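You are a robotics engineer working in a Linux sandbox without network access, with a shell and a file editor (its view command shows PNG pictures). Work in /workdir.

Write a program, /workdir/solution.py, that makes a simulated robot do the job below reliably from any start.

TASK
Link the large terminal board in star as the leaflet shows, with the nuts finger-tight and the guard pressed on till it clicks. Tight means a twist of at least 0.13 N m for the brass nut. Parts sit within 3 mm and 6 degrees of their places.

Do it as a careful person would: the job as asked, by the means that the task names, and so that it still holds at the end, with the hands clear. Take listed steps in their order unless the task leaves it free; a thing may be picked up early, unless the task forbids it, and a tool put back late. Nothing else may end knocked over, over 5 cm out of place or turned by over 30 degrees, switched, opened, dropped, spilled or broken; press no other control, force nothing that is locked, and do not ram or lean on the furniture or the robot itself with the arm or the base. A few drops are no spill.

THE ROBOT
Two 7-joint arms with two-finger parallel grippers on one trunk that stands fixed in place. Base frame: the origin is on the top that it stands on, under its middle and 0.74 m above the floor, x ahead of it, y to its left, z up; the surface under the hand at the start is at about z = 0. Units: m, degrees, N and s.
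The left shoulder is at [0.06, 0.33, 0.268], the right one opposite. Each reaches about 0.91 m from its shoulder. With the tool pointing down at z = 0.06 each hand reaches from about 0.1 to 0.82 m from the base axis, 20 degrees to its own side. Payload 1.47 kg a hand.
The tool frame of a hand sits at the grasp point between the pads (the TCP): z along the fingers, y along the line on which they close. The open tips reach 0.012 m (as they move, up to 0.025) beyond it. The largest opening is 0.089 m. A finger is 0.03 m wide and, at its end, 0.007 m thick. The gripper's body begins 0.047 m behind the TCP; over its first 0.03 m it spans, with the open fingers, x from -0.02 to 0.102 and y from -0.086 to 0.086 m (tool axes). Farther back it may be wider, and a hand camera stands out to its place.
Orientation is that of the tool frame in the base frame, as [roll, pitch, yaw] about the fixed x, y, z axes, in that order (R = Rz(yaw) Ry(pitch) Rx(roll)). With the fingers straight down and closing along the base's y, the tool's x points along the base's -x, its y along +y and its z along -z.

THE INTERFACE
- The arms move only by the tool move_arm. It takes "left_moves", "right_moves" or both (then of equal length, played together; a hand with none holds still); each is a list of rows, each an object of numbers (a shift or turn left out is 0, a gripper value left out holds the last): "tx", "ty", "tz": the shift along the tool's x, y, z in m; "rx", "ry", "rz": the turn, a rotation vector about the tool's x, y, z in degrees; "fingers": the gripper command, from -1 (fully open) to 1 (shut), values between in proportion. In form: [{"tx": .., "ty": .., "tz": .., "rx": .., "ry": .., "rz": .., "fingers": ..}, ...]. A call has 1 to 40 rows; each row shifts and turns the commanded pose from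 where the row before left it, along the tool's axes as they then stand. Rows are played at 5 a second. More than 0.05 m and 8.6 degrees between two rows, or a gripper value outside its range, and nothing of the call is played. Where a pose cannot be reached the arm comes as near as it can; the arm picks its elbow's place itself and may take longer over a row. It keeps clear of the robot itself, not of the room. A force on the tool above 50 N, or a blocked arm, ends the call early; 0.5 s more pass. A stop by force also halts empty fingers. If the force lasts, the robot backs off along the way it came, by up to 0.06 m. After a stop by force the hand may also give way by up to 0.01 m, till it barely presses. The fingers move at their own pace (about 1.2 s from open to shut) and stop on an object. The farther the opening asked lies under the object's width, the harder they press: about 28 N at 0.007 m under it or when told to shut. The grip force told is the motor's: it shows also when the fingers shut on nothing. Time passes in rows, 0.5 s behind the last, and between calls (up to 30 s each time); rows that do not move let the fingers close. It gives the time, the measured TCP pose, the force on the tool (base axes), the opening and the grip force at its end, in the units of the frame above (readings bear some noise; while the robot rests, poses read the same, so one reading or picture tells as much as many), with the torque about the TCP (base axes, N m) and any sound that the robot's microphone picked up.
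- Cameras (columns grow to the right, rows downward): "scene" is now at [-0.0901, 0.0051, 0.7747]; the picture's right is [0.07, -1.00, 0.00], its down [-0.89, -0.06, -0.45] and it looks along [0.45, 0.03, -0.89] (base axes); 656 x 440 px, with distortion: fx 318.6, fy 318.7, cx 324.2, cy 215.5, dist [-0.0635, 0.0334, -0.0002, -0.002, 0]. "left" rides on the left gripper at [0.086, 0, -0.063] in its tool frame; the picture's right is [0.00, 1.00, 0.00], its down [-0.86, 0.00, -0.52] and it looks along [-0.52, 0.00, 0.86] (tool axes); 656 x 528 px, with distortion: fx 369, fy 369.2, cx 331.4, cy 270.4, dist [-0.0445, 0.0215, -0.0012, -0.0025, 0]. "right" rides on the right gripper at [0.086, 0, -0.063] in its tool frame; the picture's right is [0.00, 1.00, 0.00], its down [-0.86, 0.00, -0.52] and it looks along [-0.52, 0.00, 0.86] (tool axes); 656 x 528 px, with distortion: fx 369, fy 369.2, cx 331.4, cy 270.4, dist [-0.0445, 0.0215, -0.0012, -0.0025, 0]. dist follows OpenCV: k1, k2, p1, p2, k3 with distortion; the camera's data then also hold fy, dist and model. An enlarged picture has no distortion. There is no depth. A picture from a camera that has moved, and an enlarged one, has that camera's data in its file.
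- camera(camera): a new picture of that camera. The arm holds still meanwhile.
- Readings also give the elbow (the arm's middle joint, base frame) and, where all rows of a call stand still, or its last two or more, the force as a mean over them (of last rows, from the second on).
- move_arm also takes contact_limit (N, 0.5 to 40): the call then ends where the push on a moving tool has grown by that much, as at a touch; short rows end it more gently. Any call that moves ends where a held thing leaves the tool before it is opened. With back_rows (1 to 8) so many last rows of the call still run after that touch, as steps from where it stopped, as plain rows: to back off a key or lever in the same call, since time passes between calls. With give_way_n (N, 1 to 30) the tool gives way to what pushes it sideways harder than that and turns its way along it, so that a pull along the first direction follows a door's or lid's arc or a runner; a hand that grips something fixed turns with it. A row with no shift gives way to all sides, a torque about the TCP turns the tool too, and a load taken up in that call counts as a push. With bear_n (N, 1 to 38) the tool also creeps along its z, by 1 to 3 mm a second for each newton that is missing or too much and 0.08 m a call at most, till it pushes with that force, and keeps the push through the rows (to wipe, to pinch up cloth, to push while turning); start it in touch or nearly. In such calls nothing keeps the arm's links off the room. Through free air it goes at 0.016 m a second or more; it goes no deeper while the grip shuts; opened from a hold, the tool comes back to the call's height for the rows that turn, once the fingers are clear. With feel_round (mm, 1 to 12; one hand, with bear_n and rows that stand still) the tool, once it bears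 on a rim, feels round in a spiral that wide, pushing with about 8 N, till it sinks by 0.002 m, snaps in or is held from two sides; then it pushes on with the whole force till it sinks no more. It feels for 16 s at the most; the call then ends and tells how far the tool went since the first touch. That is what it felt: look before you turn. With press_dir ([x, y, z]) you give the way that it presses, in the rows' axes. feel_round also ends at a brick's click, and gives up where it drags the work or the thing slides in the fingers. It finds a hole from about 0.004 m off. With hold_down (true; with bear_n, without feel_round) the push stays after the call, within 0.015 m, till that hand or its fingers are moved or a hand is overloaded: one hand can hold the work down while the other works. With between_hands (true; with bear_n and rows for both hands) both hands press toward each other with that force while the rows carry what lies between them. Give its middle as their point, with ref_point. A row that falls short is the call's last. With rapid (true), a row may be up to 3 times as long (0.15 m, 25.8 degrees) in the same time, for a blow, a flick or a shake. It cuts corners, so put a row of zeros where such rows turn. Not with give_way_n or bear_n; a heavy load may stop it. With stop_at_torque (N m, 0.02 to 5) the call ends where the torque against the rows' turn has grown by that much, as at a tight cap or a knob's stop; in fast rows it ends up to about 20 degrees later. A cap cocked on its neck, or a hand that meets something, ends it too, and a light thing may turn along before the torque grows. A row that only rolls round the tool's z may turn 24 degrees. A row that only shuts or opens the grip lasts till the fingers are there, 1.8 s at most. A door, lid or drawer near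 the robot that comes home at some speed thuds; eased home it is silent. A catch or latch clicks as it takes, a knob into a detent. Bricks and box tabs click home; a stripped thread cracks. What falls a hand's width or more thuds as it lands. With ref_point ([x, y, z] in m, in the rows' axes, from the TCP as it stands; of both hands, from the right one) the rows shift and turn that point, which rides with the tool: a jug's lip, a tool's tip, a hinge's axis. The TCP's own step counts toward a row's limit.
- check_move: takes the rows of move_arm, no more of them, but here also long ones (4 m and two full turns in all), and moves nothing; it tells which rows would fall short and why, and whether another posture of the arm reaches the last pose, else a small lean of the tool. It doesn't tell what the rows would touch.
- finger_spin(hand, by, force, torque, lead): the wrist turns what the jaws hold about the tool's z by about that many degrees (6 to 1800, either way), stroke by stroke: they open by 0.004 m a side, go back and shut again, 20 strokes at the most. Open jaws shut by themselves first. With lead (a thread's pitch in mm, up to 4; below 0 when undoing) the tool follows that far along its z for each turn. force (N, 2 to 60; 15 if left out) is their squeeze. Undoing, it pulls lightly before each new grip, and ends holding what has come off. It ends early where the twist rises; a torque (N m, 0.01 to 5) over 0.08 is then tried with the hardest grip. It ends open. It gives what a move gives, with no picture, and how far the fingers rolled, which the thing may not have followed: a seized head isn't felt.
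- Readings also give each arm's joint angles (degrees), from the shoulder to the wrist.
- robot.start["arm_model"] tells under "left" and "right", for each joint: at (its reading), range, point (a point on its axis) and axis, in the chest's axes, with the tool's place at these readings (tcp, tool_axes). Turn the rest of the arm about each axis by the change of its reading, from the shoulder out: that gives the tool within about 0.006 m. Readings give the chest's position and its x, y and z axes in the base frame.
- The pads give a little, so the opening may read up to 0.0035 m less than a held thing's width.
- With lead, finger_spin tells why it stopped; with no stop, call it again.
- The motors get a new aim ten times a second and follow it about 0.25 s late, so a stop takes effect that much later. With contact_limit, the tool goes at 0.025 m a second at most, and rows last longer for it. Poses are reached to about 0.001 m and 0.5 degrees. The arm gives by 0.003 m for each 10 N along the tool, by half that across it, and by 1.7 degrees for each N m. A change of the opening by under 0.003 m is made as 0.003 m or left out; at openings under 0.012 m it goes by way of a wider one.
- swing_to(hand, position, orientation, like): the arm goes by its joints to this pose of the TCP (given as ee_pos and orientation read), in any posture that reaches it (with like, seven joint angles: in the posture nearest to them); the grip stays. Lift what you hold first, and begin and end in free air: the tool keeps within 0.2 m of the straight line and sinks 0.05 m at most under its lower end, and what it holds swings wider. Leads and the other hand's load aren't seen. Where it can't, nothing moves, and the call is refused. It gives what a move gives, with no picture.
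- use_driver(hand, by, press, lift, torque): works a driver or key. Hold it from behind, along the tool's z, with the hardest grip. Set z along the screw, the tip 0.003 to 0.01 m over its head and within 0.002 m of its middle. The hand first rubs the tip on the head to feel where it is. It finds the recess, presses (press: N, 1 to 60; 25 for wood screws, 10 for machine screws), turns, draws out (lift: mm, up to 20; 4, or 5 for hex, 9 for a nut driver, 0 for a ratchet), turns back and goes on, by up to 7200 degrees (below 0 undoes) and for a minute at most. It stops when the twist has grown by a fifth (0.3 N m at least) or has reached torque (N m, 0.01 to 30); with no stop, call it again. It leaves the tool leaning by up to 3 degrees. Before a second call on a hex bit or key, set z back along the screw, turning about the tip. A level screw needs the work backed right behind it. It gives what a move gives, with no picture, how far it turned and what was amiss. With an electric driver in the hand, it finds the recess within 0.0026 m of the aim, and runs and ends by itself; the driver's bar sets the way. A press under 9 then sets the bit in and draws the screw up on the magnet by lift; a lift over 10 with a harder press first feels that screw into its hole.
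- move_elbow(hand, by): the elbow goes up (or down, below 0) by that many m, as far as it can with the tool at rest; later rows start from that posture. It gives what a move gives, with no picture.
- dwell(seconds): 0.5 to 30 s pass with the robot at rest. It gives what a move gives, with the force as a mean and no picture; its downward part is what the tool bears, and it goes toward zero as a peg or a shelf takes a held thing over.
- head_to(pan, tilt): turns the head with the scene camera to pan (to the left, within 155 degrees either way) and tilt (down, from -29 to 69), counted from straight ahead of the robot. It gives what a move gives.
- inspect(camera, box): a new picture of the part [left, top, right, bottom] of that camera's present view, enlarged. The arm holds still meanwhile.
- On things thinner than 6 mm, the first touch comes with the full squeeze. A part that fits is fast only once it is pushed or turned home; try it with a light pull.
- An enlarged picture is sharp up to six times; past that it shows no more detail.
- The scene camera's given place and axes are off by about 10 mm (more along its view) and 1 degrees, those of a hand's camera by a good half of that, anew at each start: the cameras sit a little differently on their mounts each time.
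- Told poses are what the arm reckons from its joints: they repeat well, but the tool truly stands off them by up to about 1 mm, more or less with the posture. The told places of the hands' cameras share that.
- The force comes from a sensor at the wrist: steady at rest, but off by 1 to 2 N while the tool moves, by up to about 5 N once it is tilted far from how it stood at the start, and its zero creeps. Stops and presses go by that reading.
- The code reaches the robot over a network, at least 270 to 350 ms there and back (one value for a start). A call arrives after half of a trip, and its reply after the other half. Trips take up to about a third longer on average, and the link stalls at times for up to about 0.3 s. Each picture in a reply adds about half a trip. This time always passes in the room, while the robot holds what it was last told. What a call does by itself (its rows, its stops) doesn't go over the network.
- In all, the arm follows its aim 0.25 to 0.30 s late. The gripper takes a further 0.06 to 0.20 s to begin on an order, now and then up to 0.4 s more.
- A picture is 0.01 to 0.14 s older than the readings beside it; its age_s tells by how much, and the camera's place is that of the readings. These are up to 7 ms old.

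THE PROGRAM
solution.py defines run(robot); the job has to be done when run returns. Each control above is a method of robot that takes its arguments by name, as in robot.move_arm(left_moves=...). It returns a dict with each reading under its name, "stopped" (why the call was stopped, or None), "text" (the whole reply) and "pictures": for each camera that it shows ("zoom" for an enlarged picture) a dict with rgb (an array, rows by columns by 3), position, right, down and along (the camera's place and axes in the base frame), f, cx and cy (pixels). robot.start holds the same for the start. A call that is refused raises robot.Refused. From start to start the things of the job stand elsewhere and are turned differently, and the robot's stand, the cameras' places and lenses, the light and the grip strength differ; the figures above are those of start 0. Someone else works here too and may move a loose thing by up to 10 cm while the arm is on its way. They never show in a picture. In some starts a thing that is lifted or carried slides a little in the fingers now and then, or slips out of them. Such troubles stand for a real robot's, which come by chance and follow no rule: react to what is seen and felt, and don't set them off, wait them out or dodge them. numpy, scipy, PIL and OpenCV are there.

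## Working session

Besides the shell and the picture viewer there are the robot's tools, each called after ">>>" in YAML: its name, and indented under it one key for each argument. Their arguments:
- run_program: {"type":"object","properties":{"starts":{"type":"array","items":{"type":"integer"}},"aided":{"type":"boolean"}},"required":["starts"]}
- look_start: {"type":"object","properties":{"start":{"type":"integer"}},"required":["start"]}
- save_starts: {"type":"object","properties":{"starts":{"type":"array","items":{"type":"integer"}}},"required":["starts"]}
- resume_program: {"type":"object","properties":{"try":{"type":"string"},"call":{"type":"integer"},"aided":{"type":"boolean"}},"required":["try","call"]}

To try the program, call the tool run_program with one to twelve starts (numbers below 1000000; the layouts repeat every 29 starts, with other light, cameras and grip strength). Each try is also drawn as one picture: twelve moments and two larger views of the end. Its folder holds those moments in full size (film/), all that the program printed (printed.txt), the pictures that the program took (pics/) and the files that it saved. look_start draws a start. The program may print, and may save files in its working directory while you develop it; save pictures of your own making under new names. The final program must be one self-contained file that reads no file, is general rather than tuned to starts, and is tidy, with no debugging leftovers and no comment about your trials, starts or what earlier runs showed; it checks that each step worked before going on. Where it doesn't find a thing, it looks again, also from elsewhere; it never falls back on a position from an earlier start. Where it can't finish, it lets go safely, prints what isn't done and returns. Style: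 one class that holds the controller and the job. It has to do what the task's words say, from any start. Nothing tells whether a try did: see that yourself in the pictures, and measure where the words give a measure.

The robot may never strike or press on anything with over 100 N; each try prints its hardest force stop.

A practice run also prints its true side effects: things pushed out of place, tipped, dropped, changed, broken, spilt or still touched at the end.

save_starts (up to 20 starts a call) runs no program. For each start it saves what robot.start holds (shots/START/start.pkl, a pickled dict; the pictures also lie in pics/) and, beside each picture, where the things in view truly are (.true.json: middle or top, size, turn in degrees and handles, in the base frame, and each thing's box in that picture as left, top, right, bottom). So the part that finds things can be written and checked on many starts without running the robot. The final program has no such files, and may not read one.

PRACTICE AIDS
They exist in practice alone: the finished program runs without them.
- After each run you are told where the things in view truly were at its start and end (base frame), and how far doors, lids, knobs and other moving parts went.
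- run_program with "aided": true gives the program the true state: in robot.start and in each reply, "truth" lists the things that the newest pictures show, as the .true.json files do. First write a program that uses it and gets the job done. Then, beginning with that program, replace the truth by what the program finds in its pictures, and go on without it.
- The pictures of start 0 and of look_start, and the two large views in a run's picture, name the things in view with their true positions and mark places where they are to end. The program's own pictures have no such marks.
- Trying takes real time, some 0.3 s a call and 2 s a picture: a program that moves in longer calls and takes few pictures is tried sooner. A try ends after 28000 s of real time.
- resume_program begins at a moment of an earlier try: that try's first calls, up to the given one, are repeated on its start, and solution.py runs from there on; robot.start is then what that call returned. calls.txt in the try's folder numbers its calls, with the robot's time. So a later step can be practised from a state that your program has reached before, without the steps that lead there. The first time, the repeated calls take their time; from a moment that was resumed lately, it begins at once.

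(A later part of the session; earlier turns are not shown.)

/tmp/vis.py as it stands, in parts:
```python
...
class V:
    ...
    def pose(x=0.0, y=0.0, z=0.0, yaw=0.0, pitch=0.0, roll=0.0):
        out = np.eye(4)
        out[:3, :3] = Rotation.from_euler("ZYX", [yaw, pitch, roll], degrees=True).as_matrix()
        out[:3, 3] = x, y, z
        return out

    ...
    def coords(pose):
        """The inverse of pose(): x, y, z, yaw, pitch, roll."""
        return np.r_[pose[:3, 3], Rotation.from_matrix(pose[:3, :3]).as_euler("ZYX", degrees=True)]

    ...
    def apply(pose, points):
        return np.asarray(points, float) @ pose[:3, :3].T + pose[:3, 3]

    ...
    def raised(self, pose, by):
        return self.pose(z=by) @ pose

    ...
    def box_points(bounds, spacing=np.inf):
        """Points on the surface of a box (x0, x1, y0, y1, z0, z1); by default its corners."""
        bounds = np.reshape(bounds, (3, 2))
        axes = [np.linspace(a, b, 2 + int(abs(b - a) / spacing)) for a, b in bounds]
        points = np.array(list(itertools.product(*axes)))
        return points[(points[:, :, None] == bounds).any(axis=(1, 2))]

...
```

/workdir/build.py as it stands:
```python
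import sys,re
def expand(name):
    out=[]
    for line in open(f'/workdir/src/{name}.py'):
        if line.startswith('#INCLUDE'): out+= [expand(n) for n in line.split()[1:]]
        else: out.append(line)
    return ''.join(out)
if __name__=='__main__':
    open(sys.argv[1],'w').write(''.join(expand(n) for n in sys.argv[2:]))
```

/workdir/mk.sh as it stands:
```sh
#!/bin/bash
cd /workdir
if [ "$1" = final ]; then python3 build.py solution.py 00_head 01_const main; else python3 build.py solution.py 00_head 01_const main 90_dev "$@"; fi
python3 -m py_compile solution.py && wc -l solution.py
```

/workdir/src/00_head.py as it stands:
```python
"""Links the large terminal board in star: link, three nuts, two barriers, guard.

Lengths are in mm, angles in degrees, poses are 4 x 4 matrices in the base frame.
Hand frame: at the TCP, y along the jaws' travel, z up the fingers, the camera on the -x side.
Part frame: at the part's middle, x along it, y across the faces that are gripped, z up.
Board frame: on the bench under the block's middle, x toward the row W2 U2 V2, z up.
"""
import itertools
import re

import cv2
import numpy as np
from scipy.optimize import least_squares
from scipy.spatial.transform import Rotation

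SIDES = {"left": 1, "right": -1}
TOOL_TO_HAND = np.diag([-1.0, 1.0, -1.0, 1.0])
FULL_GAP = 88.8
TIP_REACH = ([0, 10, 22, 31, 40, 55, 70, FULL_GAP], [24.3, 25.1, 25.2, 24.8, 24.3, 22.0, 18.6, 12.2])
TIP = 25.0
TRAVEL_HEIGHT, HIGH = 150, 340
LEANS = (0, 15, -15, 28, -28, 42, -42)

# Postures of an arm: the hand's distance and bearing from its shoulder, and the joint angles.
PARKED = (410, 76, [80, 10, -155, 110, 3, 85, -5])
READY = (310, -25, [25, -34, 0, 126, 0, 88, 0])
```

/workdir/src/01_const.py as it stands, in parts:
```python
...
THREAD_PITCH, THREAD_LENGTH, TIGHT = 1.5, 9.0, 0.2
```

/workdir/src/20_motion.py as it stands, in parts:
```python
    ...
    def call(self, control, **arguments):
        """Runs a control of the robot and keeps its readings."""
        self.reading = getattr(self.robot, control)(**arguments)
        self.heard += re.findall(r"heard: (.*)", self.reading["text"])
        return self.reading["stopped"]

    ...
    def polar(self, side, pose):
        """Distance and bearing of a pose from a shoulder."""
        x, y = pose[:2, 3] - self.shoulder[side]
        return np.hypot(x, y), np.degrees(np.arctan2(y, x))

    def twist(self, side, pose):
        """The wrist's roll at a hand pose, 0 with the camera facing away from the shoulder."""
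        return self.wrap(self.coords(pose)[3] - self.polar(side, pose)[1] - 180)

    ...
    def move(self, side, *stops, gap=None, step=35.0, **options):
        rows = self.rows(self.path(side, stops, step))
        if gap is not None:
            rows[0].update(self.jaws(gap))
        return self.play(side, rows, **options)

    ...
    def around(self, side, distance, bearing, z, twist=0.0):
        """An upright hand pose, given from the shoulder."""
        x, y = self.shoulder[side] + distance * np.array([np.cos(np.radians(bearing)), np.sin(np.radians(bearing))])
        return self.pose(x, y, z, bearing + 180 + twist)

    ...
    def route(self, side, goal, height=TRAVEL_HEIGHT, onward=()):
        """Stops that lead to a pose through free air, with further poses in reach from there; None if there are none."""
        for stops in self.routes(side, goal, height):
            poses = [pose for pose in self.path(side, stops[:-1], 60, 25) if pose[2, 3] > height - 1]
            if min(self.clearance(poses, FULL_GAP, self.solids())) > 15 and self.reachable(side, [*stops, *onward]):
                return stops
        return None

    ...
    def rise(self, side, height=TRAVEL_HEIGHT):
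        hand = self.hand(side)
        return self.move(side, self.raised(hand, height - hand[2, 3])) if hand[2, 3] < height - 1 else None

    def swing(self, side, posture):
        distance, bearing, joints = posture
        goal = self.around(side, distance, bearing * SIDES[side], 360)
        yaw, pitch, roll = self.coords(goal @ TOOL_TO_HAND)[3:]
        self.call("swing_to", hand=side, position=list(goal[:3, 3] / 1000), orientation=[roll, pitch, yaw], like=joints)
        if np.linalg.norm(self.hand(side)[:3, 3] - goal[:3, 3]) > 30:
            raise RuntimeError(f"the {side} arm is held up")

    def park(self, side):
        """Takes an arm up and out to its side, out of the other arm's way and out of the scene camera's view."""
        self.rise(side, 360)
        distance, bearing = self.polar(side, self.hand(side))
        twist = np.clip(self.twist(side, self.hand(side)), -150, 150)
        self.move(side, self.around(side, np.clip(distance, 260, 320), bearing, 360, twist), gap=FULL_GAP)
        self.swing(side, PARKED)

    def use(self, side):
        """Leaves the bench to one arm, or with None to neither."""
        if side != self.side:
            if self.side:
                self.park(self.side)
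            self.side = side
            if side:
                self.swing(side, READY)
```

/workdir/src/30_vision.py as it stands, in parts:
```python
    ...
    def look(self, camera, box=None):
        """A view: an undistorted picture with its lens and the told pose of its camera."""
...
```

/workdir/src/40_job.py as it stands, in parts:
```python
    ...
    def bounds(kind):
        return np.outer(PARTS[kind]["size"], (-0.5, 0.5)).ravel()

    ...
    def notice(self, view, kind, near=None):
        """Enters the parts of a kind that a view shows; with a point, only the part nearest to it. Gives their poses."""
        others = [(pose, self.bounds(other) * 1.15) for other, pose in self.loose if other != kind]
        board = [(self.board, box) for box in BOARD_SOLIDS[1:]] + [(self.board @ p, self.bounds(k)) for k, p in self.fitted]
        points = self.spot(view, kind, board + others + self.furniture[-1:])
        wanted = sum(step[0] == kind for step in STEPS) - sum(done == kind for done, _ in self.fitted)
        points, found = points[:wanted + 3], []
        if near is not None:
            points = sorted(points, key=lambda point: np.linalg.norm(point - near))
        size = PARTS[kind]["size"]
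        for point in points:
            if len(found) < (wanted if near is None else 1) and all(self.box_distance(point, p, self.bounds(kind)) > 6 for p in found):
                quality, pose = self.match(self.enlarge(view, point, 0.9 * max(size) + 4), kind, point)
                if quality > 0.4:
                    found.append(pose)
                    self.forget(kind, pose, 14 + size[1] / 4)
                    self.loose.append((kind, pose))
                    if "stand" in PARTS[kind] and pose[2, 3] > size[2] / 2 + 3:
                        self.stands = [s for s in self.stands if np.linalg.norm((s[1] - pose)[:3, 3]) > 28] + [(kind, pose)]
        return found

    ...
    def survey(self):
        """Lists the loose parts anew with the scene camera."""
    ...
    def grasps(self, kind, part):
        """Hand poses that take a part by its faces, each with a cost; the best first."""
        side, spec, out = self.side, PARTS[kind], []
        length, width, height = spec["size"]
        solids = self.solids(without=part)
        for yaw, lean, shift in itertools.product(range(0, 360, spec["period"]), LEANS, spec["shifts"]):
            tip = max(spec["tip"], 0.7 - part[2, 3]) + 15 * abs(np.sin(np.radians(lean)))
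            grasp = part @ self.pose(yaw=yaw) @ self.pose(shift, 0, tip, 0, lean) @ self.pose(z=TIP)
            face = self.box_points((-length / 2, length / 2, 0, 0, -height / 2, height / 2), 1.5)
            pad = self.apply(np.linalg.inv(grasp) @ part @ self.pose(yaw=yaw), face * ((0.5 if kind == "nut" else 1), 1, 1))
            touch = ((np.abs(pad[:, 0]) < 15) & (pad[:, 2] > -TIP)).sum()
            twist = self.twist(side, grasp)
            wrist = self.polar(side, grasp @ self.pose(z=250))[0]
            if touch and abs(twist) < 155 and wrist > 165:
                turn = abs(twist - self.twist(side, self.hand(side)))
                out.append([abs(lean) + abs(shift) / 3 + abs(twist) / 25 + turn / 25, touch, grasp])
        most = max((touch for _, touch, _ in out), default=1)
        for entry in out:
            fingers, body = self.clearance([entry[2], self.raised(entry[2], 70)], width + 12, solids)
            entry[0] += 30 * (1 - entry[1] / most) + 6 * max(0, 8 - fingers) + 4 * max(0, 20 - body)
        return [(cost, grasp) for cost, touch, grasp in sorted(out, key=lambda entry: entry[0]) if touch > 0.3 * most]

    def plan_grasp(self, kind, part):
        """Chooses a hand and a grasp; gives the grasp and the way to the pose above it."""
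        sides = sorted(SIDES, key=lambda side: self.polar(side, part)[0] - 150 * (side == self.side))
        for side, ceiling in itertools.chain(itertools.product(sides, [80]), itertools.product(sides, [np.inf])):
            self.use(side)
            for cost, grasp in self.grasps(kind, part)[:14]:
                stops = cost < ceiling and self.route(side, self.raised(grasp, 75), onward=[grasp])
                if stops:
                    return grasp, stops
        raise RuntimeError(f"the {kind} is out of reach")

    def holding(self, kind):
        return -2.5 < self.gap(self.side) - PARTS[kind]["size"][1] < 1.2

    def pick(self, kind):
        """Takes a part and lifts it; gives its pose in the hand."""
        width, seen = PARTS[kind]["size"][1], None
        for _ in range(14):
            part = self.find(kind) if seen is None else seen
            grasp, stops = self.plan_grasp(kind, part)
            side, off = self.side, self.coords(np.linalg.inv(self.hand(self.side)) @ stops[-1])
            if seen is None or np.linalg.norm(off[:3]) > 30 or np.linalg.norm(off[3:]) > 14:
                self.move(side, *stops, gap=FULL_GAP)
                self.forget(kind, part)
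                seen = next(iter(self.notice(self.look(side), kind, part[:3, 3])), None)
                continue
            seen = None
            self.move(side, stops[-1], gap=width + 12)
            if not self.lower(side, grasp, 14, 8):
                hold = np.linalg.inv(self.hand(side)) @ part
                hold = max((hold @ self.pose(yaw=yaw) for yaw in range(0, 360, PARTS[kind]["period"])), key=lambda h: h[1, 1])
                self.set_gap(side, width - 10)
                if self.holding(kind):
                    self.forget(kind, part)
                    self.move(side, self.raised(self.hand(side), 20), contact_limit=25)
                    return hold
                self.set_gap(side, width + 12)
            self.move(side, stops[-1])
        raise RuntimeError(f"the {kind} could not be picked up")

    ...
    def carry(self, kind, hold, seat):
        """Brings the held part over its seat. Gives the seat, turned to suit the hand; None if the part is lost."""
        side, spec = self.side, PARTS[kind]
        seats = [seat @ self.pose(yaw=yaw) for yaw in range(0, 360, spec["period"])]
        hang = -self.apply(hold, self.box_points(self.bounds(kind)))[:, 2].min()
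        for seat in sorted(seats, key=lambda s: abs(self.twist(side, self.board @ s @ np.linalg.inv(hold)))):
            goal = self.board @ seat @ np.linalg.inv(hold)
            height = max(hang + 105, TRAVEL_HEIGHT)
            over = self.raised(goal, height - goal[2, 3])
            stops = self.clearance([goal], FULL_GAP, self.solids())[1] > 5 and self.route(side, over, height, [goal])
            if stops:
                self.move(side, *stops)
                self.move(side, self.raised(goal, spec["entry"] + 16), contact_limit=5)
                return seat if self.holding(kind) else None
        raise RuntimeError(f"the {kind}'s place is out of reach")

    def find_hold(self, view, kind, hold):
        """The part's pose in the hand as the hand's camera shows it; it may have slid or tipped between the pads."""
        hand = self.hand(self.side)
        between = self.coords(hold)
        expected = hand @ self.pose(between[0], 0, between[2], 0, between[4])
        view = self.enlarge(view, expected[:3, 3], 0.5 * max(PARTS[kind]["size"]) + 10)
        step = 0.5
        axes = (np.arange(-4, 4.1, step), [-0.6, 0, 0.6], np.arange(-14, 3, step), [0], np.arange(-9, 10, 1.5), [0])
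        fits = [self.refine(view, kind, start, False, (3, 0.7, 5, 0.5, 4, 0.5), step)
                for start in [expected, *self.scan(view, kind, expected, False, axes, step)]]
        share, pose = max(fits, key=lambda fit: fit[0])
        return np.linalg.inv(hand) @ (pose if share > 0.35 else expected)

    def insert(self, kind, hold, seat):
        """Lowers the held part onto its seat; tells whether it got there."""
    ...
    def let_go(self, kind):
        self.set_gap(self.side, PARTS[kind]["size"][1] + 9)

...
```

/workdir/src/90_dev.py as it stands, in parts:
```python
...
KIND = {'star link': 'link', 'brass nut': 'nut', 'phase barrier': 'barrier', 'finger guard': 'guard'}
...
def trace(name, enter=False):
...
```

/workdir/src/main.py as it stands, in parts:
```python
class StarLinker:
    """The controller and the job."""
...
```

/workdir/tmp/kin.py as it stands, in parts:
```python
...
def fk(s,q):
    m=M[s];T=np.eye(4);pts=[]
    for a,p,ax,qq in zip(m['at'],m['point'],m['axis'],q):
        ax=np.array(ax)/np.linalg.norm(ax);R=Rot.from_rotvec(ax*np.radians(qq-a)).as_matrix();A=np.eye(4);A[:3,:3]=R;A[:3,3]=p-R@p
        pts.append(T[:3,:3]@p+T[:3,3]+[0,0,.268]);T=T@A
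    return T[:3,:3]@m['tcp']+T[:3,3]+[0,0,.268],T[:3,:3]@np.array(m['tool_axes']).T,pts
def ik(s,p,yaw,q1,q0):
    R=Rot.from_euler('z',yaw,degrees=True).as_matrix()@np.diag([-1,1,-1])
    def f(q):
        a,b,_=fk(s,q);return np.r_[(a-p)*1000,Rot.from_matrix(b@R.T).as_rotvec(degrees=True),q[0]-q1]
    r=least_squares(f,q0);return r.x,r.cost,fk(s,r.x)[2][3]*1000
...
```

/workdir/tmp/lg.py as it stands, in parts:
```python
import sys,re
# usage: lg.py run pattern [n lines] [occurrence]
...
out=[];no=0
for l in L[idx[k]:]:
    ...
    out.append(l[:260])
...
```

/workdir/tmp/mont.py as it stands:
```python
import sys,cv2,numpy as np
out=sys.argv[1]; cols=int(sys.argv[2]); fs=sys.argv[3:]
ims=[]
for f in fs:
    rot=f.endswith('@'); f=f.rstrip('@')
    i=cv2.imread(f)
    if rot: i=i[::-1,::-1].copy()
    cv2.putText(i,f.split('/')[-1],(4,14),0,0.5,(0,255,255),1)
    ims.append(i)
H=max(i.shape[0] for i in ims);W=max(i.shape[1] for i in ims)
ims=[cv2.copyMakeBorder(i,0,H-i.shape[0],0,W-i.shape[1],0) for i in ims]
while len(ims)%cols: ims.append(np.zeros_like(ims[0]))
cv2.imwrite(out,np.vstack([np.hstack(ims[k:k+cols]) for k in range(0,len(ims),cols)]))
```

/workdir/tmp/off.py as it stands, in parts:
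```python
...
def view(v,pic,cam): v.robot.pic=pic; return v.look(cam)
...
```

```bash
cd /workdir && grep -n "carry barrier" -A4 runs/013_start14/log.txt | cut -c1-330 | tail -5; grep -n "< pick" -B4 runs/013_start8/log.txt | tail -5 | cut -c1-200; grep -c feel_round runs/013_*/log.txt; grep -h "< sits" runs/013_*/log.txt | sed -E 's/ +/ /g' | sort | cut -c8-80 | awk '{printf "%s | ", $0; if (NR%2==0) print ""}'; ls runs/013_start8/pics | tail -12 | grep png;  ls runs/013_start14/pics | grep png | tail -32 | head -8
```

```text
258:> carry barrier [  0.4   0.6 -33.   -0.   -0.1   0. ] [-25.   22.5  60.    0.    0.    0. ]
259-  #186 t768 move_arm r [13]  [334.9  73.3 162.9 179.8  -0.   -0.3] F [-0.1  0.7 -0.6] g4.0 
260-  #187 t771 move_arm r [2] {'contact_limit': 5} [ 334.5   72.3  121.5 -179.7   -0.     0.2] F [-0.2  0.6 -0.3] g4.0 
261-< carry = [-25.   22.5  60.  180.    0.    0. ]  (0.0s)
262-> insert barrier [  0.4   0.6 -33.   -0.   -0.1   0. ] [-25.   22.5  60.  180.    0.    0. ]
331-  #236 t855 move_arm r [3] {'contact_limit': 8} [ 184.7 -277.4   61.7 -174.9  -15.     0.4] F [ 0.2  0.1 -0.2] g43.3 
332-  #237 t857 move_arm r [4] {'contact_limit': 8} [ 184.3 -277.8   41.2 -174.3  -15.    -0.3] F [ 0.   0.2 -0.6] g43.3 
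333-  #238 t858 move_arm r [1]  [ 184.4 -277.8   41.4 -174.3  -15.    -0.3] F [-0.1  0.2 -0.5] g30.8 
334-  #239 t860 move_arm r [1] {'contact_limit': 25} [ 183.4 -276.    58.6 -174.6  -14.1   -0.8] F [ -0.5   4.3 -10.2] g30.8 
335:< pick = [ -0.4   0.1 -26.5  -0.3  15.    0.2]  (0.7s)
runs/013_start13/log.txt:0
runs/013_start14/log.txt:0
runs/013_start16/log.txt:1
runs/013_start2/log.txt:1
runs/013_start22/log.txt:3
runs/013_start25/log.txt:3
runs/013_start27/log.txt:1
runs/013_start28/log.txt:0
runs/013_start8/log.txt:7
runs/013_start9/log.txt:0
barrier = [0.76, [ 1. -0.2 1.6 0.2 -0.5 0.4]] (0.1s) | barrier = [0.81, [ 1. -0.3 1.1 0.7 -0.4 0.5]] (0.2s) | 
barrier = [0.84, [-0.1 -0. 0.3 0.4 0.1 0. ]] (0.1s) | barrier = [0.85, [ 0.5 -0.3 1.1 0. -0.4 -0.1]] (0.1s) | 
barrier = [0.85, [-0.1 -0.2 0.4 0.7 0.1 0.1]] (0.1s) | barrier = [0.89, [ 0.1 -0.4 0.4 0. -0.2 0.2]] (0.1s) | 
barrier = [0.89, [ 0.6 -0.3 1. 0.2 0. -0.3]] (0.1s) | barrier = [0.93, [ 0.1 -0.1 0.7 0. -0.2 0.1]] (0.1s) | 
barrier = [0.93, [ 0.4 -0.1 0.3 -0.4 -0.1 0.5]] (0.1s) | barrier = [0.94, [ 0.2 -0.1 0.6 0. -0.3 0.1]] (0.2s) | 
guard = [0.70, [ 0.3 0.1 1.7 -0.5 -0.4 0.5]] (0.1s) | guard = [0.77, [ 0.5 0.1 1.4 0.3 -0.3 0.7]] (0.1s) | 
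guard = [0.77, [ 0.7 0. 2.7 0.1 -1.7 0.6]] (0.1s) | link = [0.65, [-0.2 -0.2 2.1 -0. 1.6 -0.4]] (0.2s) | 
link = [0.65, [-0.5 -0.7 3. -0.1 1.9 0.2]] (0.2s) | link = [0.66, [-0.4 -0.5 2.5 -0. 1.6 -0.6]] (0.2s) | 
link = [0.67, [-1. -0.4 3.1 0.1 1.9 -0.3]] (0.1s) | link = [0.68, [-0.2 0.6 2.1 -0. 1.3 0.2]] (0.1s) | 
link = [0.68, [-1. -0.4 3. -0.2 1.9 -0.2]] (0.2s) | link = [0.70, [-0.3 -0.2 1.9 0.2 1. 0.5]] (0.2s) | 
link = [0.70, [-0.3 0.3 1.5 0. 1.4 -1. ]] (0.2s) | link = [0.71, [-0.6 -0.2 2.2 0. 1.6 -0.4]] (0.1s) | 
nut = [0.80, [-0.3 0.7 -1. 0.8 -0.2 0.2]] (0.2s) | nut = [0.80, [-0.6 0.1 -0.7 2. -0.2 0.4]] (0.3s) | 
nut = [0.82, [-0.3 0.5 -0.9 5.7 0.3 0.1]] (0.2s) | nut = [0.83, [ -0.3 0.4 -0.7 -10.4 -0. -0.5]] (0.2s) | 
nut = [0.83, [-0.2 0.3 -0.3 42.9 0.3 -0.3]] (0.2s) | nut = [0.83, [-0.2 0.3 -0.4 42.6 0.3 -0.4]] (0.2s) | 
nut = [0.83, [-0.2 0.3 -0.4 43.5 0.3 -0.5]] (0.2s) | nut = [0.83, [-0.3 0.2 -0.2 43.5 0.4 -0.3]] (0.3s) | 
nut = [0.84, [-0.2 0.2 -0.4 44.3 0.2 -0.3]] (0.2s) | nut = [0.84, [-0.3 0.3 -0.4 43.4 0.3 -0.5]] (0.2s) | 
nut = [0.84, [-0.3 0.3 -0.6 44.3 -0. -0.4]] (0.2s) | nut = [0.85, [-0.2 0.2 -0.4 42.3 0.2 -0.2]] (0.2s) | 
nut = [0.85, [-0.2 0.3 -0.4 46.7 0.4 -0.5]] (0.2s) | nut = [0.86, [-0.2 0.2 -0.3 44.1 0.3 -0.4]] (0.2s) | 
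nut = [0.87, [-0.5 -0.2 -0.5 -7.3 -0.4 -0.5]] (0.2s) | nut = [0.88, [-0.3 0.1 -0.1 4. -0.3 -0.3]] (0.2s) | 
nut = [0.90, [ 0.5 -0. -0.5 45.5 0.3 0.1]] (0.2s) | nut = [0.90, [ 0.5 0. -0.4 43.8 0.3 -0. ]] (0.2s) | 
nut = [0.93, [-0.1 0.2 -0.2 43.1 0.1 -0.4]] (0.2s) | nut = [0.93, [-0.4 0.1 -0.3 29.2 -0.2 -0.4]] (0.2s) | 
nut = [0.94, [ 0.5 0. -0.4 43.5 0.3 0.1]] (0.2s) | nut = [0.95, [ 0.4 0.1 -0.3 45.3 0.3 0.1]] (0.2s) | 
nut = [0.95, [ 0.6 -0.1 -0.5 45.6 0.4 0.2]] (0.2s) | nut = [0.95, [-0.1 0.3 -0.2 22.2 0.3 -0.3]] (0.2s) | 
nut = [0.95, [-0.2 0.2 -0.2 43. 0.1 -0.5]] (0.2s) | 260_zoom.png
267_right.png
282_right.png
286_right.png
291_right.png
295_right.png
207_zoom.png
208_zoom.png
212_right.png
213_zoom.png
223_right.png
224_zoom.png
236_right.png
237_zoom.png
```

```bash
cd /workdir && python3 tmp/mont.py tmp/a.png 2 runs/013_start8/pics/{267_right,282_right}.png runs/013_start14/pics/{223_right,236_right}.png && python3 -c "
import cv2;i=cv2.imread('/workdir/tmp/a.png');cv2.imwrite('/workdir/tmp/a.png',cv2.resize(i,None,None,.8,.8,cv2.INTER_AREA))"; python3 tmp/lg.py 013_start14 '> carry barrier' 8 1
```

```text
> carry barrier [ 0.4 0.6 -33. -0. -0.1 0. ] [-25. 22.5 60. 0. 0. 0. ]
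 #186 t768 r [13] [334.9 73.3 162.9 179.8 -0. -0.3] F [-0.1 0.7 -0.6] g4.0 
 #187 t771 r [2] {5} [ 334.5 72.3 121.5 -179.7 -0. 0.2] F [-0.2 0.6 -0.3] g4.0 
< carry = [-25. 22.5 60. 180. 0. 0. ] (0.0s)
> insert barrier [ 0.4 0.6 -33. -0. -0.1 0. ] [-25. 22.5 60. 180. 0. 0. ]
 #188 pic 'right'}
< fix_board = None board [360.1 51.2 -0. 0.1 0. 0. ] mount [ 4.4 6.3 -6. -0.3 -0.1 -0.1] (0.0s)
< find_hold barrier = [ 0.6 -0.8 -32.9 0.8 -0.5 -0.1] was [ 0.4 0.6 -33. -0. -0.1 0. ] err [-0.1 1. -0.4] yaw 1.1 tilt 0 (0.5s)
```

View /workdir/tmp/a.png

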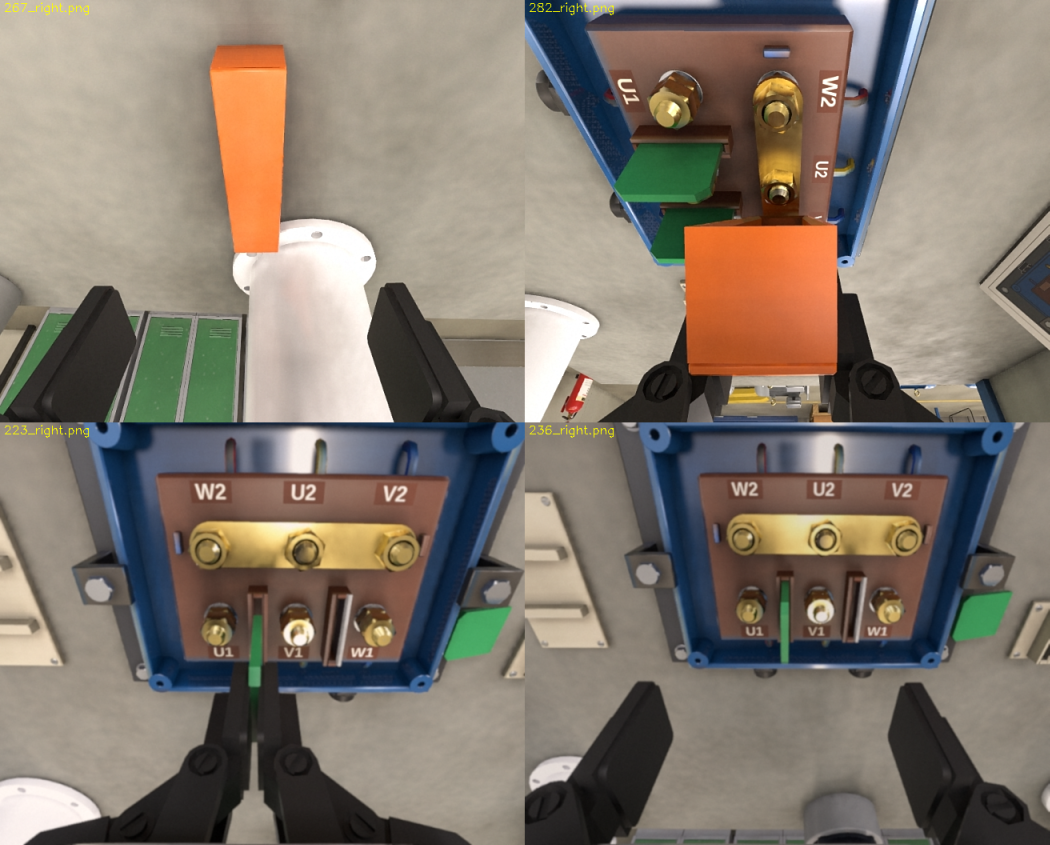

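```bash
cd /workdir && python3 tmp/lg.py 013_start14 '> carry barrier' 9 0; grep -n "carry barrier" runs/013_start14/log.txt;  sed -n 236,244p runs/013_start14/log.txt | cut -c1-400
```

```text
> carry barrier [ -0.2 0. -33.9 -0. 0.1 -0.3] [-25. 22.5 60. 0. 0. 0. ]
 #162 t728 r [11] [ 324.9 19.9 163.3 -179.7 -0.1 0.5] F [ 0.1 0.6 -0.7] g0.0 ['heard: thud', 'stopped in row 9 (right hand): the held thing left the tool
 #163 t732 r [2] {5} [ 333.8 72.5 122.6 -179.7 -0.1 0.4] F [-0.1 0.6 -0.6] g0.0 
< carry = None (0.0s)
 #164 t733 r [3] [ 334.3 72.2 200.6 -179.7 0. 0.3] F [ 0.2 0.6 -0.4] g0.0 
 #165 pic 'right'}
> survey
 #166 t736 r [5] [ 334.4 71.8 359.9 -179.7 0. 0.3] F [ 0. 0.7 -0.7] g0.0 
 #167 t738 r [5] [240.4 -65.8 360. 180. 0. -0.3] F [ 0. 0.6 -0.3] g88.9 
225:> carry barrier [ -0.2   0.  -33.9  -0.    0.1  -0.3] [-25.   22.5  60.    0.    0.    0. ]
258:> carry barrier [  0.4   0.6 -33.   -0.   -0.1   0. ] [-25.   22.5  60.    0.    0.    0. ]
  #170 inspect {'camera': 'scene', 'box': [264, 205, 374, 279]}
  #171 inspect {'camera': 'scene', 'box': [280, 151, 394, 227]}
< match guard = [0.79, [528.8   4.9  15.5  18.7   0.    0. ]] err [-1.2 -0.1 -0.5] yaw -0.3 tilt 0 (0.2s)
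  #172 inspect {'camera': 'scene', 'box': [314, 222, 424, 295]}
< match barrier = [0.35, [306.  -83.   30.   79.9   0.    0. ]] err [-6.  4. 21.] yaw 79.9 tilt 74 (0.2s)
  #173 inspect {'camera': 'scene', 'box': [365, 224, 474, 298]}
< match barrier = [0.93, [ 294.7 -208.5   30.    -0.     0.     0. ]] err [-0.3 -0.5  0. ] yaw -0.0 tilt 0 (0.2s)
< survey = None mount [  7.2   2.4 -10.3   0.1  -0.8   0.5] TRUTH [('link', [0.383, 0.05, 0.046], -90.0, 0), ('barrier', [0.312, -0.087, 0.009], -90.0, 74), ('barrier', [0.295, -0.208, 0.03], -90.0, 0), ('nut', [0.382, 0.005, 0.052], -17.0, 0), ('nut', [0.382, 0.095, 0.052], -151.0, 0), ('nut', [0.382, 0.05, 0.052], -131.0, 0), ('guard', [0.53, 0.005, 0.016], 19.0, 0)] (1.0s)
> pick barrier
```

```bash
cd /workdir && python3 - <<'E'
p='src/00_head.py'; s=open(p).read()
i=s.index("# Postures of an arm")
s=s[:i]+'''# An arm comes and goes tucked in. Postures at the side: the hand's distance from the shoulder, and the joint angles.
SIDEWAYS = 76
TUCKED = (280, [-SIDEWAYS, -42, 0, 128, 0, 94, 0])
PARKED = (410, [80, 10, -155, 110, 3, 85, -5])
'''
open(p,'w').write(s)
p='src/20_motion.py'; s=open(p).read()
i=s.index("    def swing(")
s=s[:i]+'''    def swing(self, side, posture):
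        """Changes the posture of an arm that is out at its side; straight, if the joints find no way."""
        distance, joints = posture
        goal = self.around(side, distance, SIDEWAYS * SIDES[side], 360)
        yaw, pitch, roll = self.coords(goal @ TOOL_TO_HAND)[3:]
        try:
            self.call("swing_to", hand=side, position=list(goal[:3, 3] / 1000), orientation=[roll, pitch, yaw], like=joints)
        except self.robot.Refused:
            self.move(side, goal)

    def sweep(self, side, bearing):
        """Tucks an arm in, high over the bench, and turns it about its shoulder."""
        self.rise(side)
        start = self.polar(side, self.hand(side))[1], np.clip(self.twist(side, self.hand(side)), -150, 150)
        knots = np.linspace(start, (bearing * SIDES[side], 0), 7)
        self.move(side, *[self.around(side, TUCKED[0], heading, 360, twist) for heading, twist in knots])
        if np.linalg.norm(self.hand(side)[:2, 3] - self.around(side, TUCKED[0], bearing * SIDES[side], 360)[:2, 3]) > 30:
            raise RuntimeError(f"the {side} arm is held up")

    def park(self, side):
        """Takes an arm out of the other arm's way and out of the scene camera's view."""
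        self.sweep(side, SIDEWAYS)
        self.swing(side, PARKED)

    def use(self, side):
        """Leaves the bench to one arm, or with None to neither."""
        if side != self.side:
            if self.side:
                self.park(self.side)
            self.side = side
            if side:
                self.swing(side, TUCKED)
                self.sweep(side, -25)
'''
open(p,'w').write(s)
p='src/40_job.py'; s=open(p).read()
s=s.replace('''            points = sorted(points, key=lambda point: np.linalg.norm(point - near))
''','''            points = [near] + sorted(points, key=lambda point: np.linalg.norm(point - near))
''')
s=s.replace("abs(twist) / 25 + turn / 25, touch, grasp])","abs(twist) / 25 + turn / 25 + 1.5 * max(0, 195 - wrist), touch, grasp])")
s=s.replace('''    def plan_grasp(self, kind, part):
        """Chooses a hand and a grasp; gives the grasp and the way to the pose above it."""
        sides = sorted(SIDES, key=lambda side: self.polar(side, part)[0] - 150 * (side == self.side))
        for side, ceiling in itertools.chain(itertools.product(sides, [80]), itertools.product(sides, [np.inf])):
            self.use(side)
            for cost, grasp in self.grasps(kind, part)[:14]:
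                stops = cost < ceiling and self.route(side, self.raised(grasp, 75), onward=[grasp])
                if stops:
                    return grasp, stops
''','''    def plan_grasp(self, kind, part, loyalty):
        """Chooses a hand and a grasp; gives the grasp, and the way to a pose above it and aside, to look from."""
        sides = sorted(SIDES, key=lambda side: self.polar(side, part)[0] - loyalty * (side == self.side))
        for ceiling, side in itertools.product((110, np.inf), sides):
            self.use(side)
            for cost, grasp in self.grasps(kind, part)[:25]:
                above = self.raised(grasp, 75)
                aside = max((above @ self.pose(y=y) for y in (-20, 20)), key=lambda pose: self.polar(side, pose)[0])
                stops = cost < ceiling and self.route(side, aside, onward=[above, grasp])
                if stops:
                    return grasp, stops
''')
s=s.replace("self.plan_grasp(kind, part)","self.plan_grasp(kind, part, 150 if seen is None else 1000)")
s=s.replace("self.move(side, stops[-1], gap=width + 12)","self.move(side, self.raised(grasp, 75), gap=width + 12)")
s=s.replace("                    self.move(side, self.raised(self.hand(side), 20), contact_limit=25)\n","                    self.lift(kind, part)\n")
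s=s.replace("            self.move(side, stops[-1])\n","            self.move(side, self.raised(grasp, 75))\n")
s=s.replace('''    def pick(self, kind):''','''    def lift(self, kind, part):
        """Lifts the part that was just taken, first drawing it away from the arm's foot if it lies close to that."""
        hand = self.hand(self.side)
        outward = self.apply(part, self.box_points(self.bounds(kind), 10))[:, :2] - self.shoulder[self.side]
        nearest = min(outward, key=np.linalg.norm)
        away = self.pose(*nearest * max(0, 88 / np.linalg.norm(nearest) - 1))
        self.move(self.side, self.raised(hand, 2), away @ self.raised(hand, 4), away @ self.raised(hand, 22), contact_limit=20)

    def pick(self, kind):''')
s=s.replace('''                self.move(side, *stops)
                self.move(side, self.raised(goal, spec["entry"] + 16), contact_limit=5)
''','''                if not self.move(side, *stops):
                    self.move(side, self.raised(goal, spec["entry"] + 16), contact_limit=5)
''')
s=s.replace('''        return np.linalg.inv(hand) @ (pose if share > 0.35 else expected)
''','''        x, _, z, _, pitch, _ = self.coords(np.linalg.inv(hand) @ (pose if share > 0.35 else expected))
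        return self.pose(x, 0, z, 0, pitch)
''')
open(p,'w').write(s)
E
cat > src/91_quick.py <<'E'
StarLinker.screw_down = lambda job, seat: True
_survey = StarLinker.survey
def _fit(job, kind, place):
    hold = job.pick(kind); t0 = job.robot.t
    seat = job.carry(kind, hold, job.raised(place, THREAD_LENGTH * (kind == "nut")))
    ok = seat is not None and job.insert(kind, hold, seat if kind != 'guard' else job.raised(seat, 3))
    if ok or job.holding(kind):
        if not ok: print('stuck', kind)
        job.let_go(kind); job.rise(job.side)
    else:
        h = job.coords(np.linalg.inv(job.board) @ job.hand(job.side))[:3]; job.rise(job.side, 200); job.look(job.side); job.survey()
        print('lost', kind, 'hand', h, [(np.array(t['centre']) * 1000 - job.board[:3, 3], t['tilt']) for t in job.robot.scene_truth if KIND.get(t['name']) == kind])
        job.loose = [p for p in job.loose if p[0] != kind or kind == 'nut' or p[1][2, 3] > 25]
    job.fitted.append((kind, place))
StarLinker.fit = _fit; trace('fit', True)
E
./mk.sh 91_quick; cd tmp; python3 -c "
from kin import *
for s,g in(('left',1),('right',-1)):
  a=np.radians(76*g);print(ik(s,np.array((.06+.28*np.cos(a),.33*g+.28*np.sin(a),.36)),76*g+180,-76,[-76,-40,0,128,0,90,0]))
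for t in np.linspace(0,1,6):
  q=np.array([80,10,-155,110,3,85,-5])*(1-t)+t*np.array([-76,-42,0,128,0,94,0]); p,R,pts=fk('left',q); print(p*1000,pts[3]*1000,R[:,2]*100)
"
```

```text
1025 solution.py
(array([-76., -38.,   0., 128.,   0.,  90.,   0.]), np.float64(2.4316808771105306e-22), array([ 26., 195., 531.]))
(array([-76., -38.,   0., 128.,   0.,  90.,   0.]), np.float64(2.2059393091702654e-22), array([  26., -195.,  531.]))
[179. 719. 323.] [ 83. 330. 565.] [ -5.  -9. -99.]
[168. 697. 236.] [ 72. 382. 561.] [ -4. -35. -93.]
[166. 667. 217.] [ 21. 397. 555.] [  8. -48. -87.]
[158. 645. 263.] [-32. 356. 550.] [ 21. -43. -88.]
[138. 616. 332.] [-41. 268. 541.] [ 22. -23. -95.]
[122. 578. 375.] [ 22. 178. 521.] [   0.    0. -100.]
```

```bash
cd /workdir && sed -i 's/\[-SIDEWAYS, -42, 0, 128, 0, 94, 0\]/[-SIDEWAYS, -38, 0, 128, 0, 90, 0]/' src/00_head.py && ./mk.sh 91_quick
```

```text
1025 solution.py
```

>>> run_program:
  starts: [13,38,56,37,31,57,3,4,5,6,7,10]
  aided: true

```text
start 13: the program ran to its end; ended at 260 s after 134 calls; force stops 0; side effects: none; picture: runs/014_start13/film.png
truly, at the start (base frame, m): star link middle [0.19, 0.26, 0.018], turned 0.0 degrees; phase barrier middle [0.145, -0.152, 0.03], turned -90.0 degrees; phase barrier middle [0.145, -0.208, 0.03], turned -90.0 degrees; brass nut middle [0.24, 0.184, 0.005], turned 65.0 degrees; brass nut middle [0.149, 0.184, 0.005], turned 62.0 degrees; finger guard middle [0.362, -0.178, 0.016], turned 0.0 degrees; leaflet middle [0.443, 0.096, 0.133], turned -99.0 degrees
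truly, at the end (base frame, m): star link middle [0.233, 0.05, 0.046], turned -90.0 degrees; phase barrier middle [0.145, -0.152, 0.03], turned -90.0 degrees; phase barrier middle [0.145, -0.208, 0.03], turned -90.0 degrees; brass nut middle [0.24, 0.184, 0.005], turned 65.0 degrees; brass nut middle [0.149, 0.184, 0.005], turned 62.0 degrees; finger guard middle [0.362, -0.178, 0.016], turned 0.0 degrees; leaflet middle [0.443, 0.096, 0.133], turned -99.0 degrees
Stopped: the nut could not be picked up. Not done: nut, nut, nut, barrier, barrier, guard
t 259.5 calls 134 []

start 38: the program ran to its end; ended at 386 s after 196 calls; force stops 0; side effects: none; picture: runs/014_start38/film.png
truly, at the start (base frame, m): star link middle [0.19, 0.21, 0.018], turned 0.0 degrees; phase barrier middle [0.145, -0.202, 0.03], turned -90.0 degrees; phase barrier middle [0.145, -0.258, 0.03], turned -90.0 degrees; brass nut middle [0.294, 0.277, 0.005], turned -85.0 degrees; brass nut middle [0.322, 0.164, 0.005], turned 100.0 degrees; brass nut middle [0.204, 0.318, 0.005], turned 70.0 degrees; finger guard middle [0.039, -0.151, 0.016], turned -152.0 degrees; leaflet middle [0.508, 0.113, 0.133], turned -89.0 degrees
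truly, at the end (base frame, m): star link middle [0.233, 0.0, 0.046], turned -90.0 degrees; phase barrier middle [0.185, 0.023, 0.06], turned -91.0 degrees; phase barrier middle [0.185, -0.023, 0.06], turned -90.0 degrees; brass nut middle [0.233, 0.0, 0.061], turned -120.0 degrees; brass nut middle [0.233, 0.045, 0.061], turned 60.0 degrees; brass nut middle [0.232, -0.045, 0.061], turned 1.0 degrees; finger guard middle [0.233, 0.0, 0.053], turned -90.0 degrees
t 386.2 calls 196 []

start 56: the program ran to its end; ended at 774 s after 627 calls; force stops 0; side effects: none; picture: runs/014_start56/film.png
truly, at the start (base frame, m): star link middle [0.29, 0.16, 0.018], turned 0.0 degrees; phase barrier middle [0.245, -0.252, 0.03], turned -90.0 degrees; phase barrier middle [0.245, -0.308, 0.03], turned -90.0 degrees; brass nut middle [0.43, 0.124, 0.005], turned 21.0 degrees; brass nut middle [0.217, 0.258, 0.005], turned -9.0 degrees; finger guard middle [0.296, -0.195, 0.016], turned -177.0 degrees; leaflet middle [0.629, 0.036, 0.133], turned -104.0 degrees
truly, at the end (base frame, m): star link middle [0.333, -0.049, 0.046], turned -90.0 degrees; phase barrier middle [0.285, -0.027, 0.06], turned -90.0 degrees; phase barrier middle [0.285, -0.073, 0.06], turned -90.0 degrees; brass nut middle [0.332, -0.005, 0.061], turned 0.0 degrees; brass nut middle [0.332, -0.05, 0.061], turned -60.0 degrees; brass nut middle [0.332, -0.095, 0.061], turned -59.0 degrees; finger guard middle [0.334, -0.049, 0.055], turned -90.0 degrees
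t 774.0 calls 626 []

start 37: the program ran to its end; ended at 406 s after 210 calls; force stops 0; side effects: none; picture: runs/014_start37/film.png
truly, at the start (base frame, m): star link middle [0.34, 0.162, 0.018], turned 1.0 degrees; phase barrier middle [0.295, -0.252, 0.03], turned -90.0 degrees; phase barrier middle [0.295, -0.308, 0.03], turned -90.0 degrees; brass nut middle [0.233, 0.039, 0.005], turned 88.0 degrees; brass nut middle [0.344, 0.287, 0.005], turned -90.0 degrees; brass nut middle [0.202, -0.038, 0.005], turned 117.0 degrees; finger guard middle [0.176, -0.279, 0.016], turned -175.0 degrees; leaflet middle [0.699, -0.029, 0.133], turned -90.0 degrees
truly, at the end (base frame, m): star link middle [0.382, -0.05, 0.046], turned -90.0 degrees; phase barrier middle [0.335, -0.027, 0.06], turned -90.0 degrees; phase barrier middle [0.335, -0.072, 0.06], turned -90.0 degrees; brass nut middle [0.382, -0.005, 0.061], turned 120.0 degrees; brass nut middle [0.382, -0.095, 0.061], turned -121.0 degrees; finger guard middle [0.382, -0.05, 0.053], turned -90.0 degrees
t 405.4 calls 210 []

start 31: the program ran to its end; ended at 444 s after 231 calls; force stops 0; side effects: none; picture: runs/014_start31/film.png
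truly, at the start (base frame, m): star link middle [0.24, 0.11, 0.018], turned 0.0 degrees; phase barrier middle [0.195, -0.302, 0.03], turned -90.0 degrees; phase barrier middle [0.195, -0.358, 0.03], turned -90.0 degrees; brass nut middle [0.062, -0.057, 0.005], turned 81.0 degrees; brass nut middle [0.174, 0.051, 0.005], turned 59.0 degrees; brass nut middle [0.429, -0.019, 0.005], turned 13.0 degrees; finger guard middle [0.376, -0.329, 0.016], turned -10.0 degrees; leaflet middle [0.567, -0.147, 0.133], turned -88.0 degrees
truly, at the end (base frame, m): star link middle [0.282, -0.1, 0.046], turned -90.0 degrees; phase barrier middle [0.235, -0.077, 0.06], turned -90.0 degrees; phase barrier middle [0.235, -0.122, 0.06], turned -90.0 degrees; brass nut middle [0.282, -0.145, 0.061], turned 60.0 degrees; brass nut middle [0.282, -0.055, 0.061], turned 120.0 degrees; finger guard middle [0.283, -0.1, 0.053], turned 90.0 degrees
t 443.8 calls 231 []

start 57: the program ran to its end; ended at 434 s after 222 calls; force stops 0; side effects: none; picture: runs/014_start57/film.png
truly, at the start (base frame, m): star link middle [0.19, 0.21, 0.018], turned 0.0 degrees; phase barrier middle [0.145, -0.202, 0.03], turned -90.0 degrees; phase barrier middle [0.145, -0.258, 0.03], turned -90.0 degrees; brass nut middle [0.269, 0.141, 0.005], turned -132.0 degrees; brass nut middle [0.195, 0.143, 0.005], turned 90.0 degrees; brass nut middle [0.232, 0.264, 0.005], turned -104.0 degrees; finger guard middle [0.297, -0.279, 0.016], turned -154.0 degrees; leaflet middle [0.547, 0.081, 0.133], turned -86.0 degrees
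truly, at the end (base frame, m): star link middle [0.19, 0.226, 0.018], turned -1.0 degrees; phase barrier middle [0.185, 0.023, 0.06], turned -90.0 degrees; phase barrier middle [0.186, -0.022, 0.062], turned -89.0 degrees; brass nut middle [0.232, 0.045, 0.061], turned -62.0 degrees; brass nut middle [0.232, -0.045, 0.061], turned -120.0 degrees; finger guard middle [0.233, 0.0, 0.053], turned -90.0 degrees
lost link hand [ -8.3 173.4 149.7] [(array([-20.7, 224.7,  18. ]), 180)]
t 433.9 calls 222 []

start 3: the program ran to its end; ended at 371 s after 191 calls; force stops 0; side effects: none; picture: runs/014_start3/film.png
truly, at the start (base frame, m): star link middle [0.29, 0.11, 0.018], turned 0.0 degrees; phase barrier middle [0.245, -0.302, 0.03], turned -90.0 degrees; phase barrier middle [0.245, -0.358, 0.03], turned -90.0 degrees; brass nut middle [0.265, 0.196, 0.005], turned 107.0 degrees; brass nut middle [0.341, 0.301, 0.005], turned 31.0 degrees; brass nut middle [0.214, 0.162, 0.005], turned 124.0 degrees; finger guard middle [0.225, -0.445, 0.016], turned -13.0 degrees; leaflet middle [0.568, -0.02, 0.133], turned -73.0 degrees
truly, at the end (base frame, m): star link middle [0.333, -0.1, 0.046], turned -90.0 degrees; phase barrier middle [0.285, -0.077, 0.06], turned -90.0 degrees; phase barrier middle [0.285, -0.122, 0.06], turned -90.0 degrees; brass nut middle [0.332, -0.145, 0.061], turned 1.0 degrees; brass nut middle [0.332, -0.055, 0.061], turned 120.0 degrees; finger guard middle [0.333, -0.1, 0.054], turned 90.0 degrees
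t 370.9 calls 191 []

start 4: the program ran to its end; ended at 409 s after 189 calls; force stops 0; side effects: none; picture: runs/014_start4/film.png
truly, at the start (base frame, m): star link middle [0.34, 0.11, 0.018], turned 0.0 degrees; phase barrier middle [0.295, -0.302, 0.03], turned -90.0 degrees; phase barrier middle [0.295, -0.358, 0.03], turned -90.0 degrees; brass nut middle [0.371, 0.182, 0.005], turned 174.0 degrees; brass nut middle [0.241, -0.031, 0.005], turned -27.0 degrees; brass nut middle [0.489, -0.022, 0.005], turned -68.0 degrees; finger guard middle [0.393, -0.305, 0.016], turned 55.0 degrees; leaflet middle [0.667, -0.051, 0.133], turned -92.0 degrees
truly, at the end (base frame, m): star link middle [0.382, -0.1, 0.046], turned -90.0 degrees; phase barrier middle [0.335, -0.077, 0.06], turned -89.0 degrees; phase barrier middle [0.335, -0.123, 0.06], turned -90.0 degrees; brass nut middle [0.383, -0.145, 0.061], turned 120.0 degrees; brass nut middle [0.383, -0.055, 0.061], turned 120.0 degrees; finger guard middle [0.383, -0.1, 0.053], turned 90.0 degrees
t 409.3 calls 189 []

start 5: the program ran to its end; ended at 390 s after 189 calls; force stops 0; side effects: none; picture: runs/014_start5/film.png
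truly, at the start (base frame, m): star link middle [0.34, 0.21, 0.018], turned 0.0 degrees; phase barrier middle [0.295, -0.202, 0.03], turned -90.0 degrees; phase barrier middle [0.295, -0.258, 0.03], turned -90.0 degrees; brass nut middle [0.228, 0.2, 0.005], turned 95.0 degrees; brass nut middle [0.278, 0.306, 0.005], turned -11.0 degrees; brass nut middle [0.185, 0.109, 0.005], turned 152.0 degrees; finger guard middle [0.133, -0.112, 0.016], turned 174.0 degrees; leaflet middle [0.675, -0.022, 0.133], turned -107.0 degrees
truly, at the end (base frame, m): star link middle [0.382, 0.0, 0.046], turned -90.0 degrees; phase barrier middle [0.335, 0.022, 0.06], turned -90.0 degrees; phase barrier middle [0.335, -0.023, 0.06], turned -90.0 degrees; brass nut middle [0.382, -0.045, 0.061], turned -60.0 degrees; brass nut middle [0.382, 0.045, 0.061], turned -180.0 degrees; finger guard middle [0.382, 0.0, 0.053], turned -89.0 degrees
t 389.6 calls 188 []

start 6: the program ran to its end; ended at 399 s after 208 calls; force stops 0; side effects: none; picture: runs/014_start6/film.png
truly, at the start (base frame, m): star link middle [0.24, 0.11, 0.018], turned 0.0 degrees; phase barrier middle [0.195, -0.302, 0.03], turned -90.0 degrees; phase barrier middle [0.195, -0.358, 0.03], turned -90.0 degrees; brass nut middle [0.188, 0.05, 0.005], turned -31.0 degrees; brass nut middle [0.42, -0.011, 0.005], turned -6.0 degrees; brass nut middle [0.082, 0.058, 0.005], turned 110.0 degrees; finger guard middle [0.425, -0.249, 0.016], turned 56.0 degrees; leaflet middle [0.601, -0.041, 0.133], turned -94.0 degrees
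truly, at the end (base frame, m): star link middle [0.283, -0.1, 0.046], turned -90.0 degrees; phase barrier middle [0.235, -0.077, 0.06], turned -90.0 degrees; phase barrier middle [0.235, -0.122, 0.06], turned -90.0 degrees; brass nut middle [0.282, -0.055, 0.061], turned -180.0 degrees; brass nut middle [0.282, -0.145, 0.061], turned 59.0 degrees; finger guard middle [0.283, -0.1, 0.053], turned 90.0 degrees
t 398.6 calls 208 []

start 7: the program ran to its end; ended at 416 s after 203 calls; force stops 0; side effects: none; picture: runs/014_start7/film.png
truly, at the start (base frame, m): star link middle [0.34, 0.16, 0.018], turned 0.0 degrees; phase barrier middle [0.295, -0.252, 0.03], turned -90.0 degrees; phase barrier middle [0.295, -0.308, 0.03], turned -90.0 degrees; brass nut middle [0.365, 0.326, 0.005], turned -147.0 degrees; brass nut middle [0.412, 0.383, 0.005], turned 9.0 degrees; brass nut middle [0.332, 0.103, 0.005], turned -103.0 degrees; finger guard middle [0.322, -0.386, 0.016], turned 153.0 degrees; leaflet middle [0.621, 0.065, 0.133], turned -79.0 degrees
truly, at the end (base frame, m): star link middle [0.383, -0.05, 0.046], turned -90.0 degrees; phase barrier middle [0.335, -0.027, 0.06], turned -90.0 degrees; phase barrier middle [0.335, -0.072, 0.06], turned -90.0 degrees; brass nut middle [0.383, -0.095, 0.061], turned -60.0 degrees; brass nut middle [0.383, -0.005, 0.061], turned 120.0 degrees; finger guard middle [0.382, -0.05, 0.053], turned -90.0 degrees
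t 415.6 calls 203 []

start 10: the program ran to its end; ended at 472 s after 203 calls; force stops 0; side effects: none; picture: runs/014_start10/film.png
truly, at the start (base frame, m): star link middle [0.29, 0.21, 0.018], turned 0.0 degrees; phase barrier middle [0.245, -0.202, 0.03], turned -90.0 degrees; phase barrier middle [0.245, -0.258, 0.03], turned -90.0 degrees; brass nut middle [0.385, 0.193, 0.005], turned -134.0 degrees; brass nut middle [0.203, 0.234, 0.005], turned 72.0 degrees; brass nut middle [0.317, 0.158, 0.005], turned -78.0 degrees; finger guard middle [0.131, -0.021, 0.016], turned -146.0 degrees; leaflet middle [0.546, 0.137, 0.133], turned -89.0 degrees
truly, at the end (base frame, m): star link middle [0.333, 0.0, 0.046], turned -90.0 degrees; phase barrier middle [0.285, 0.022, 0.06], turned -90.0 degrees; phase barrier middle [0.285, -0.022, 0.06], turned -90.0 degrees; brass nut middle [0.333, 0.0, 0.061], turned -120.0 degrees; brass nut middle [0.332, -0.045, 0.061], turned 0.0 degrees; brass nut middle [0.333, 0.045, 0.061], turned 118.0 degrees; finger guard middle [0.333, 0.0, 0.053], turned -89.0 degrees
t 471.5 calls 203 []
```

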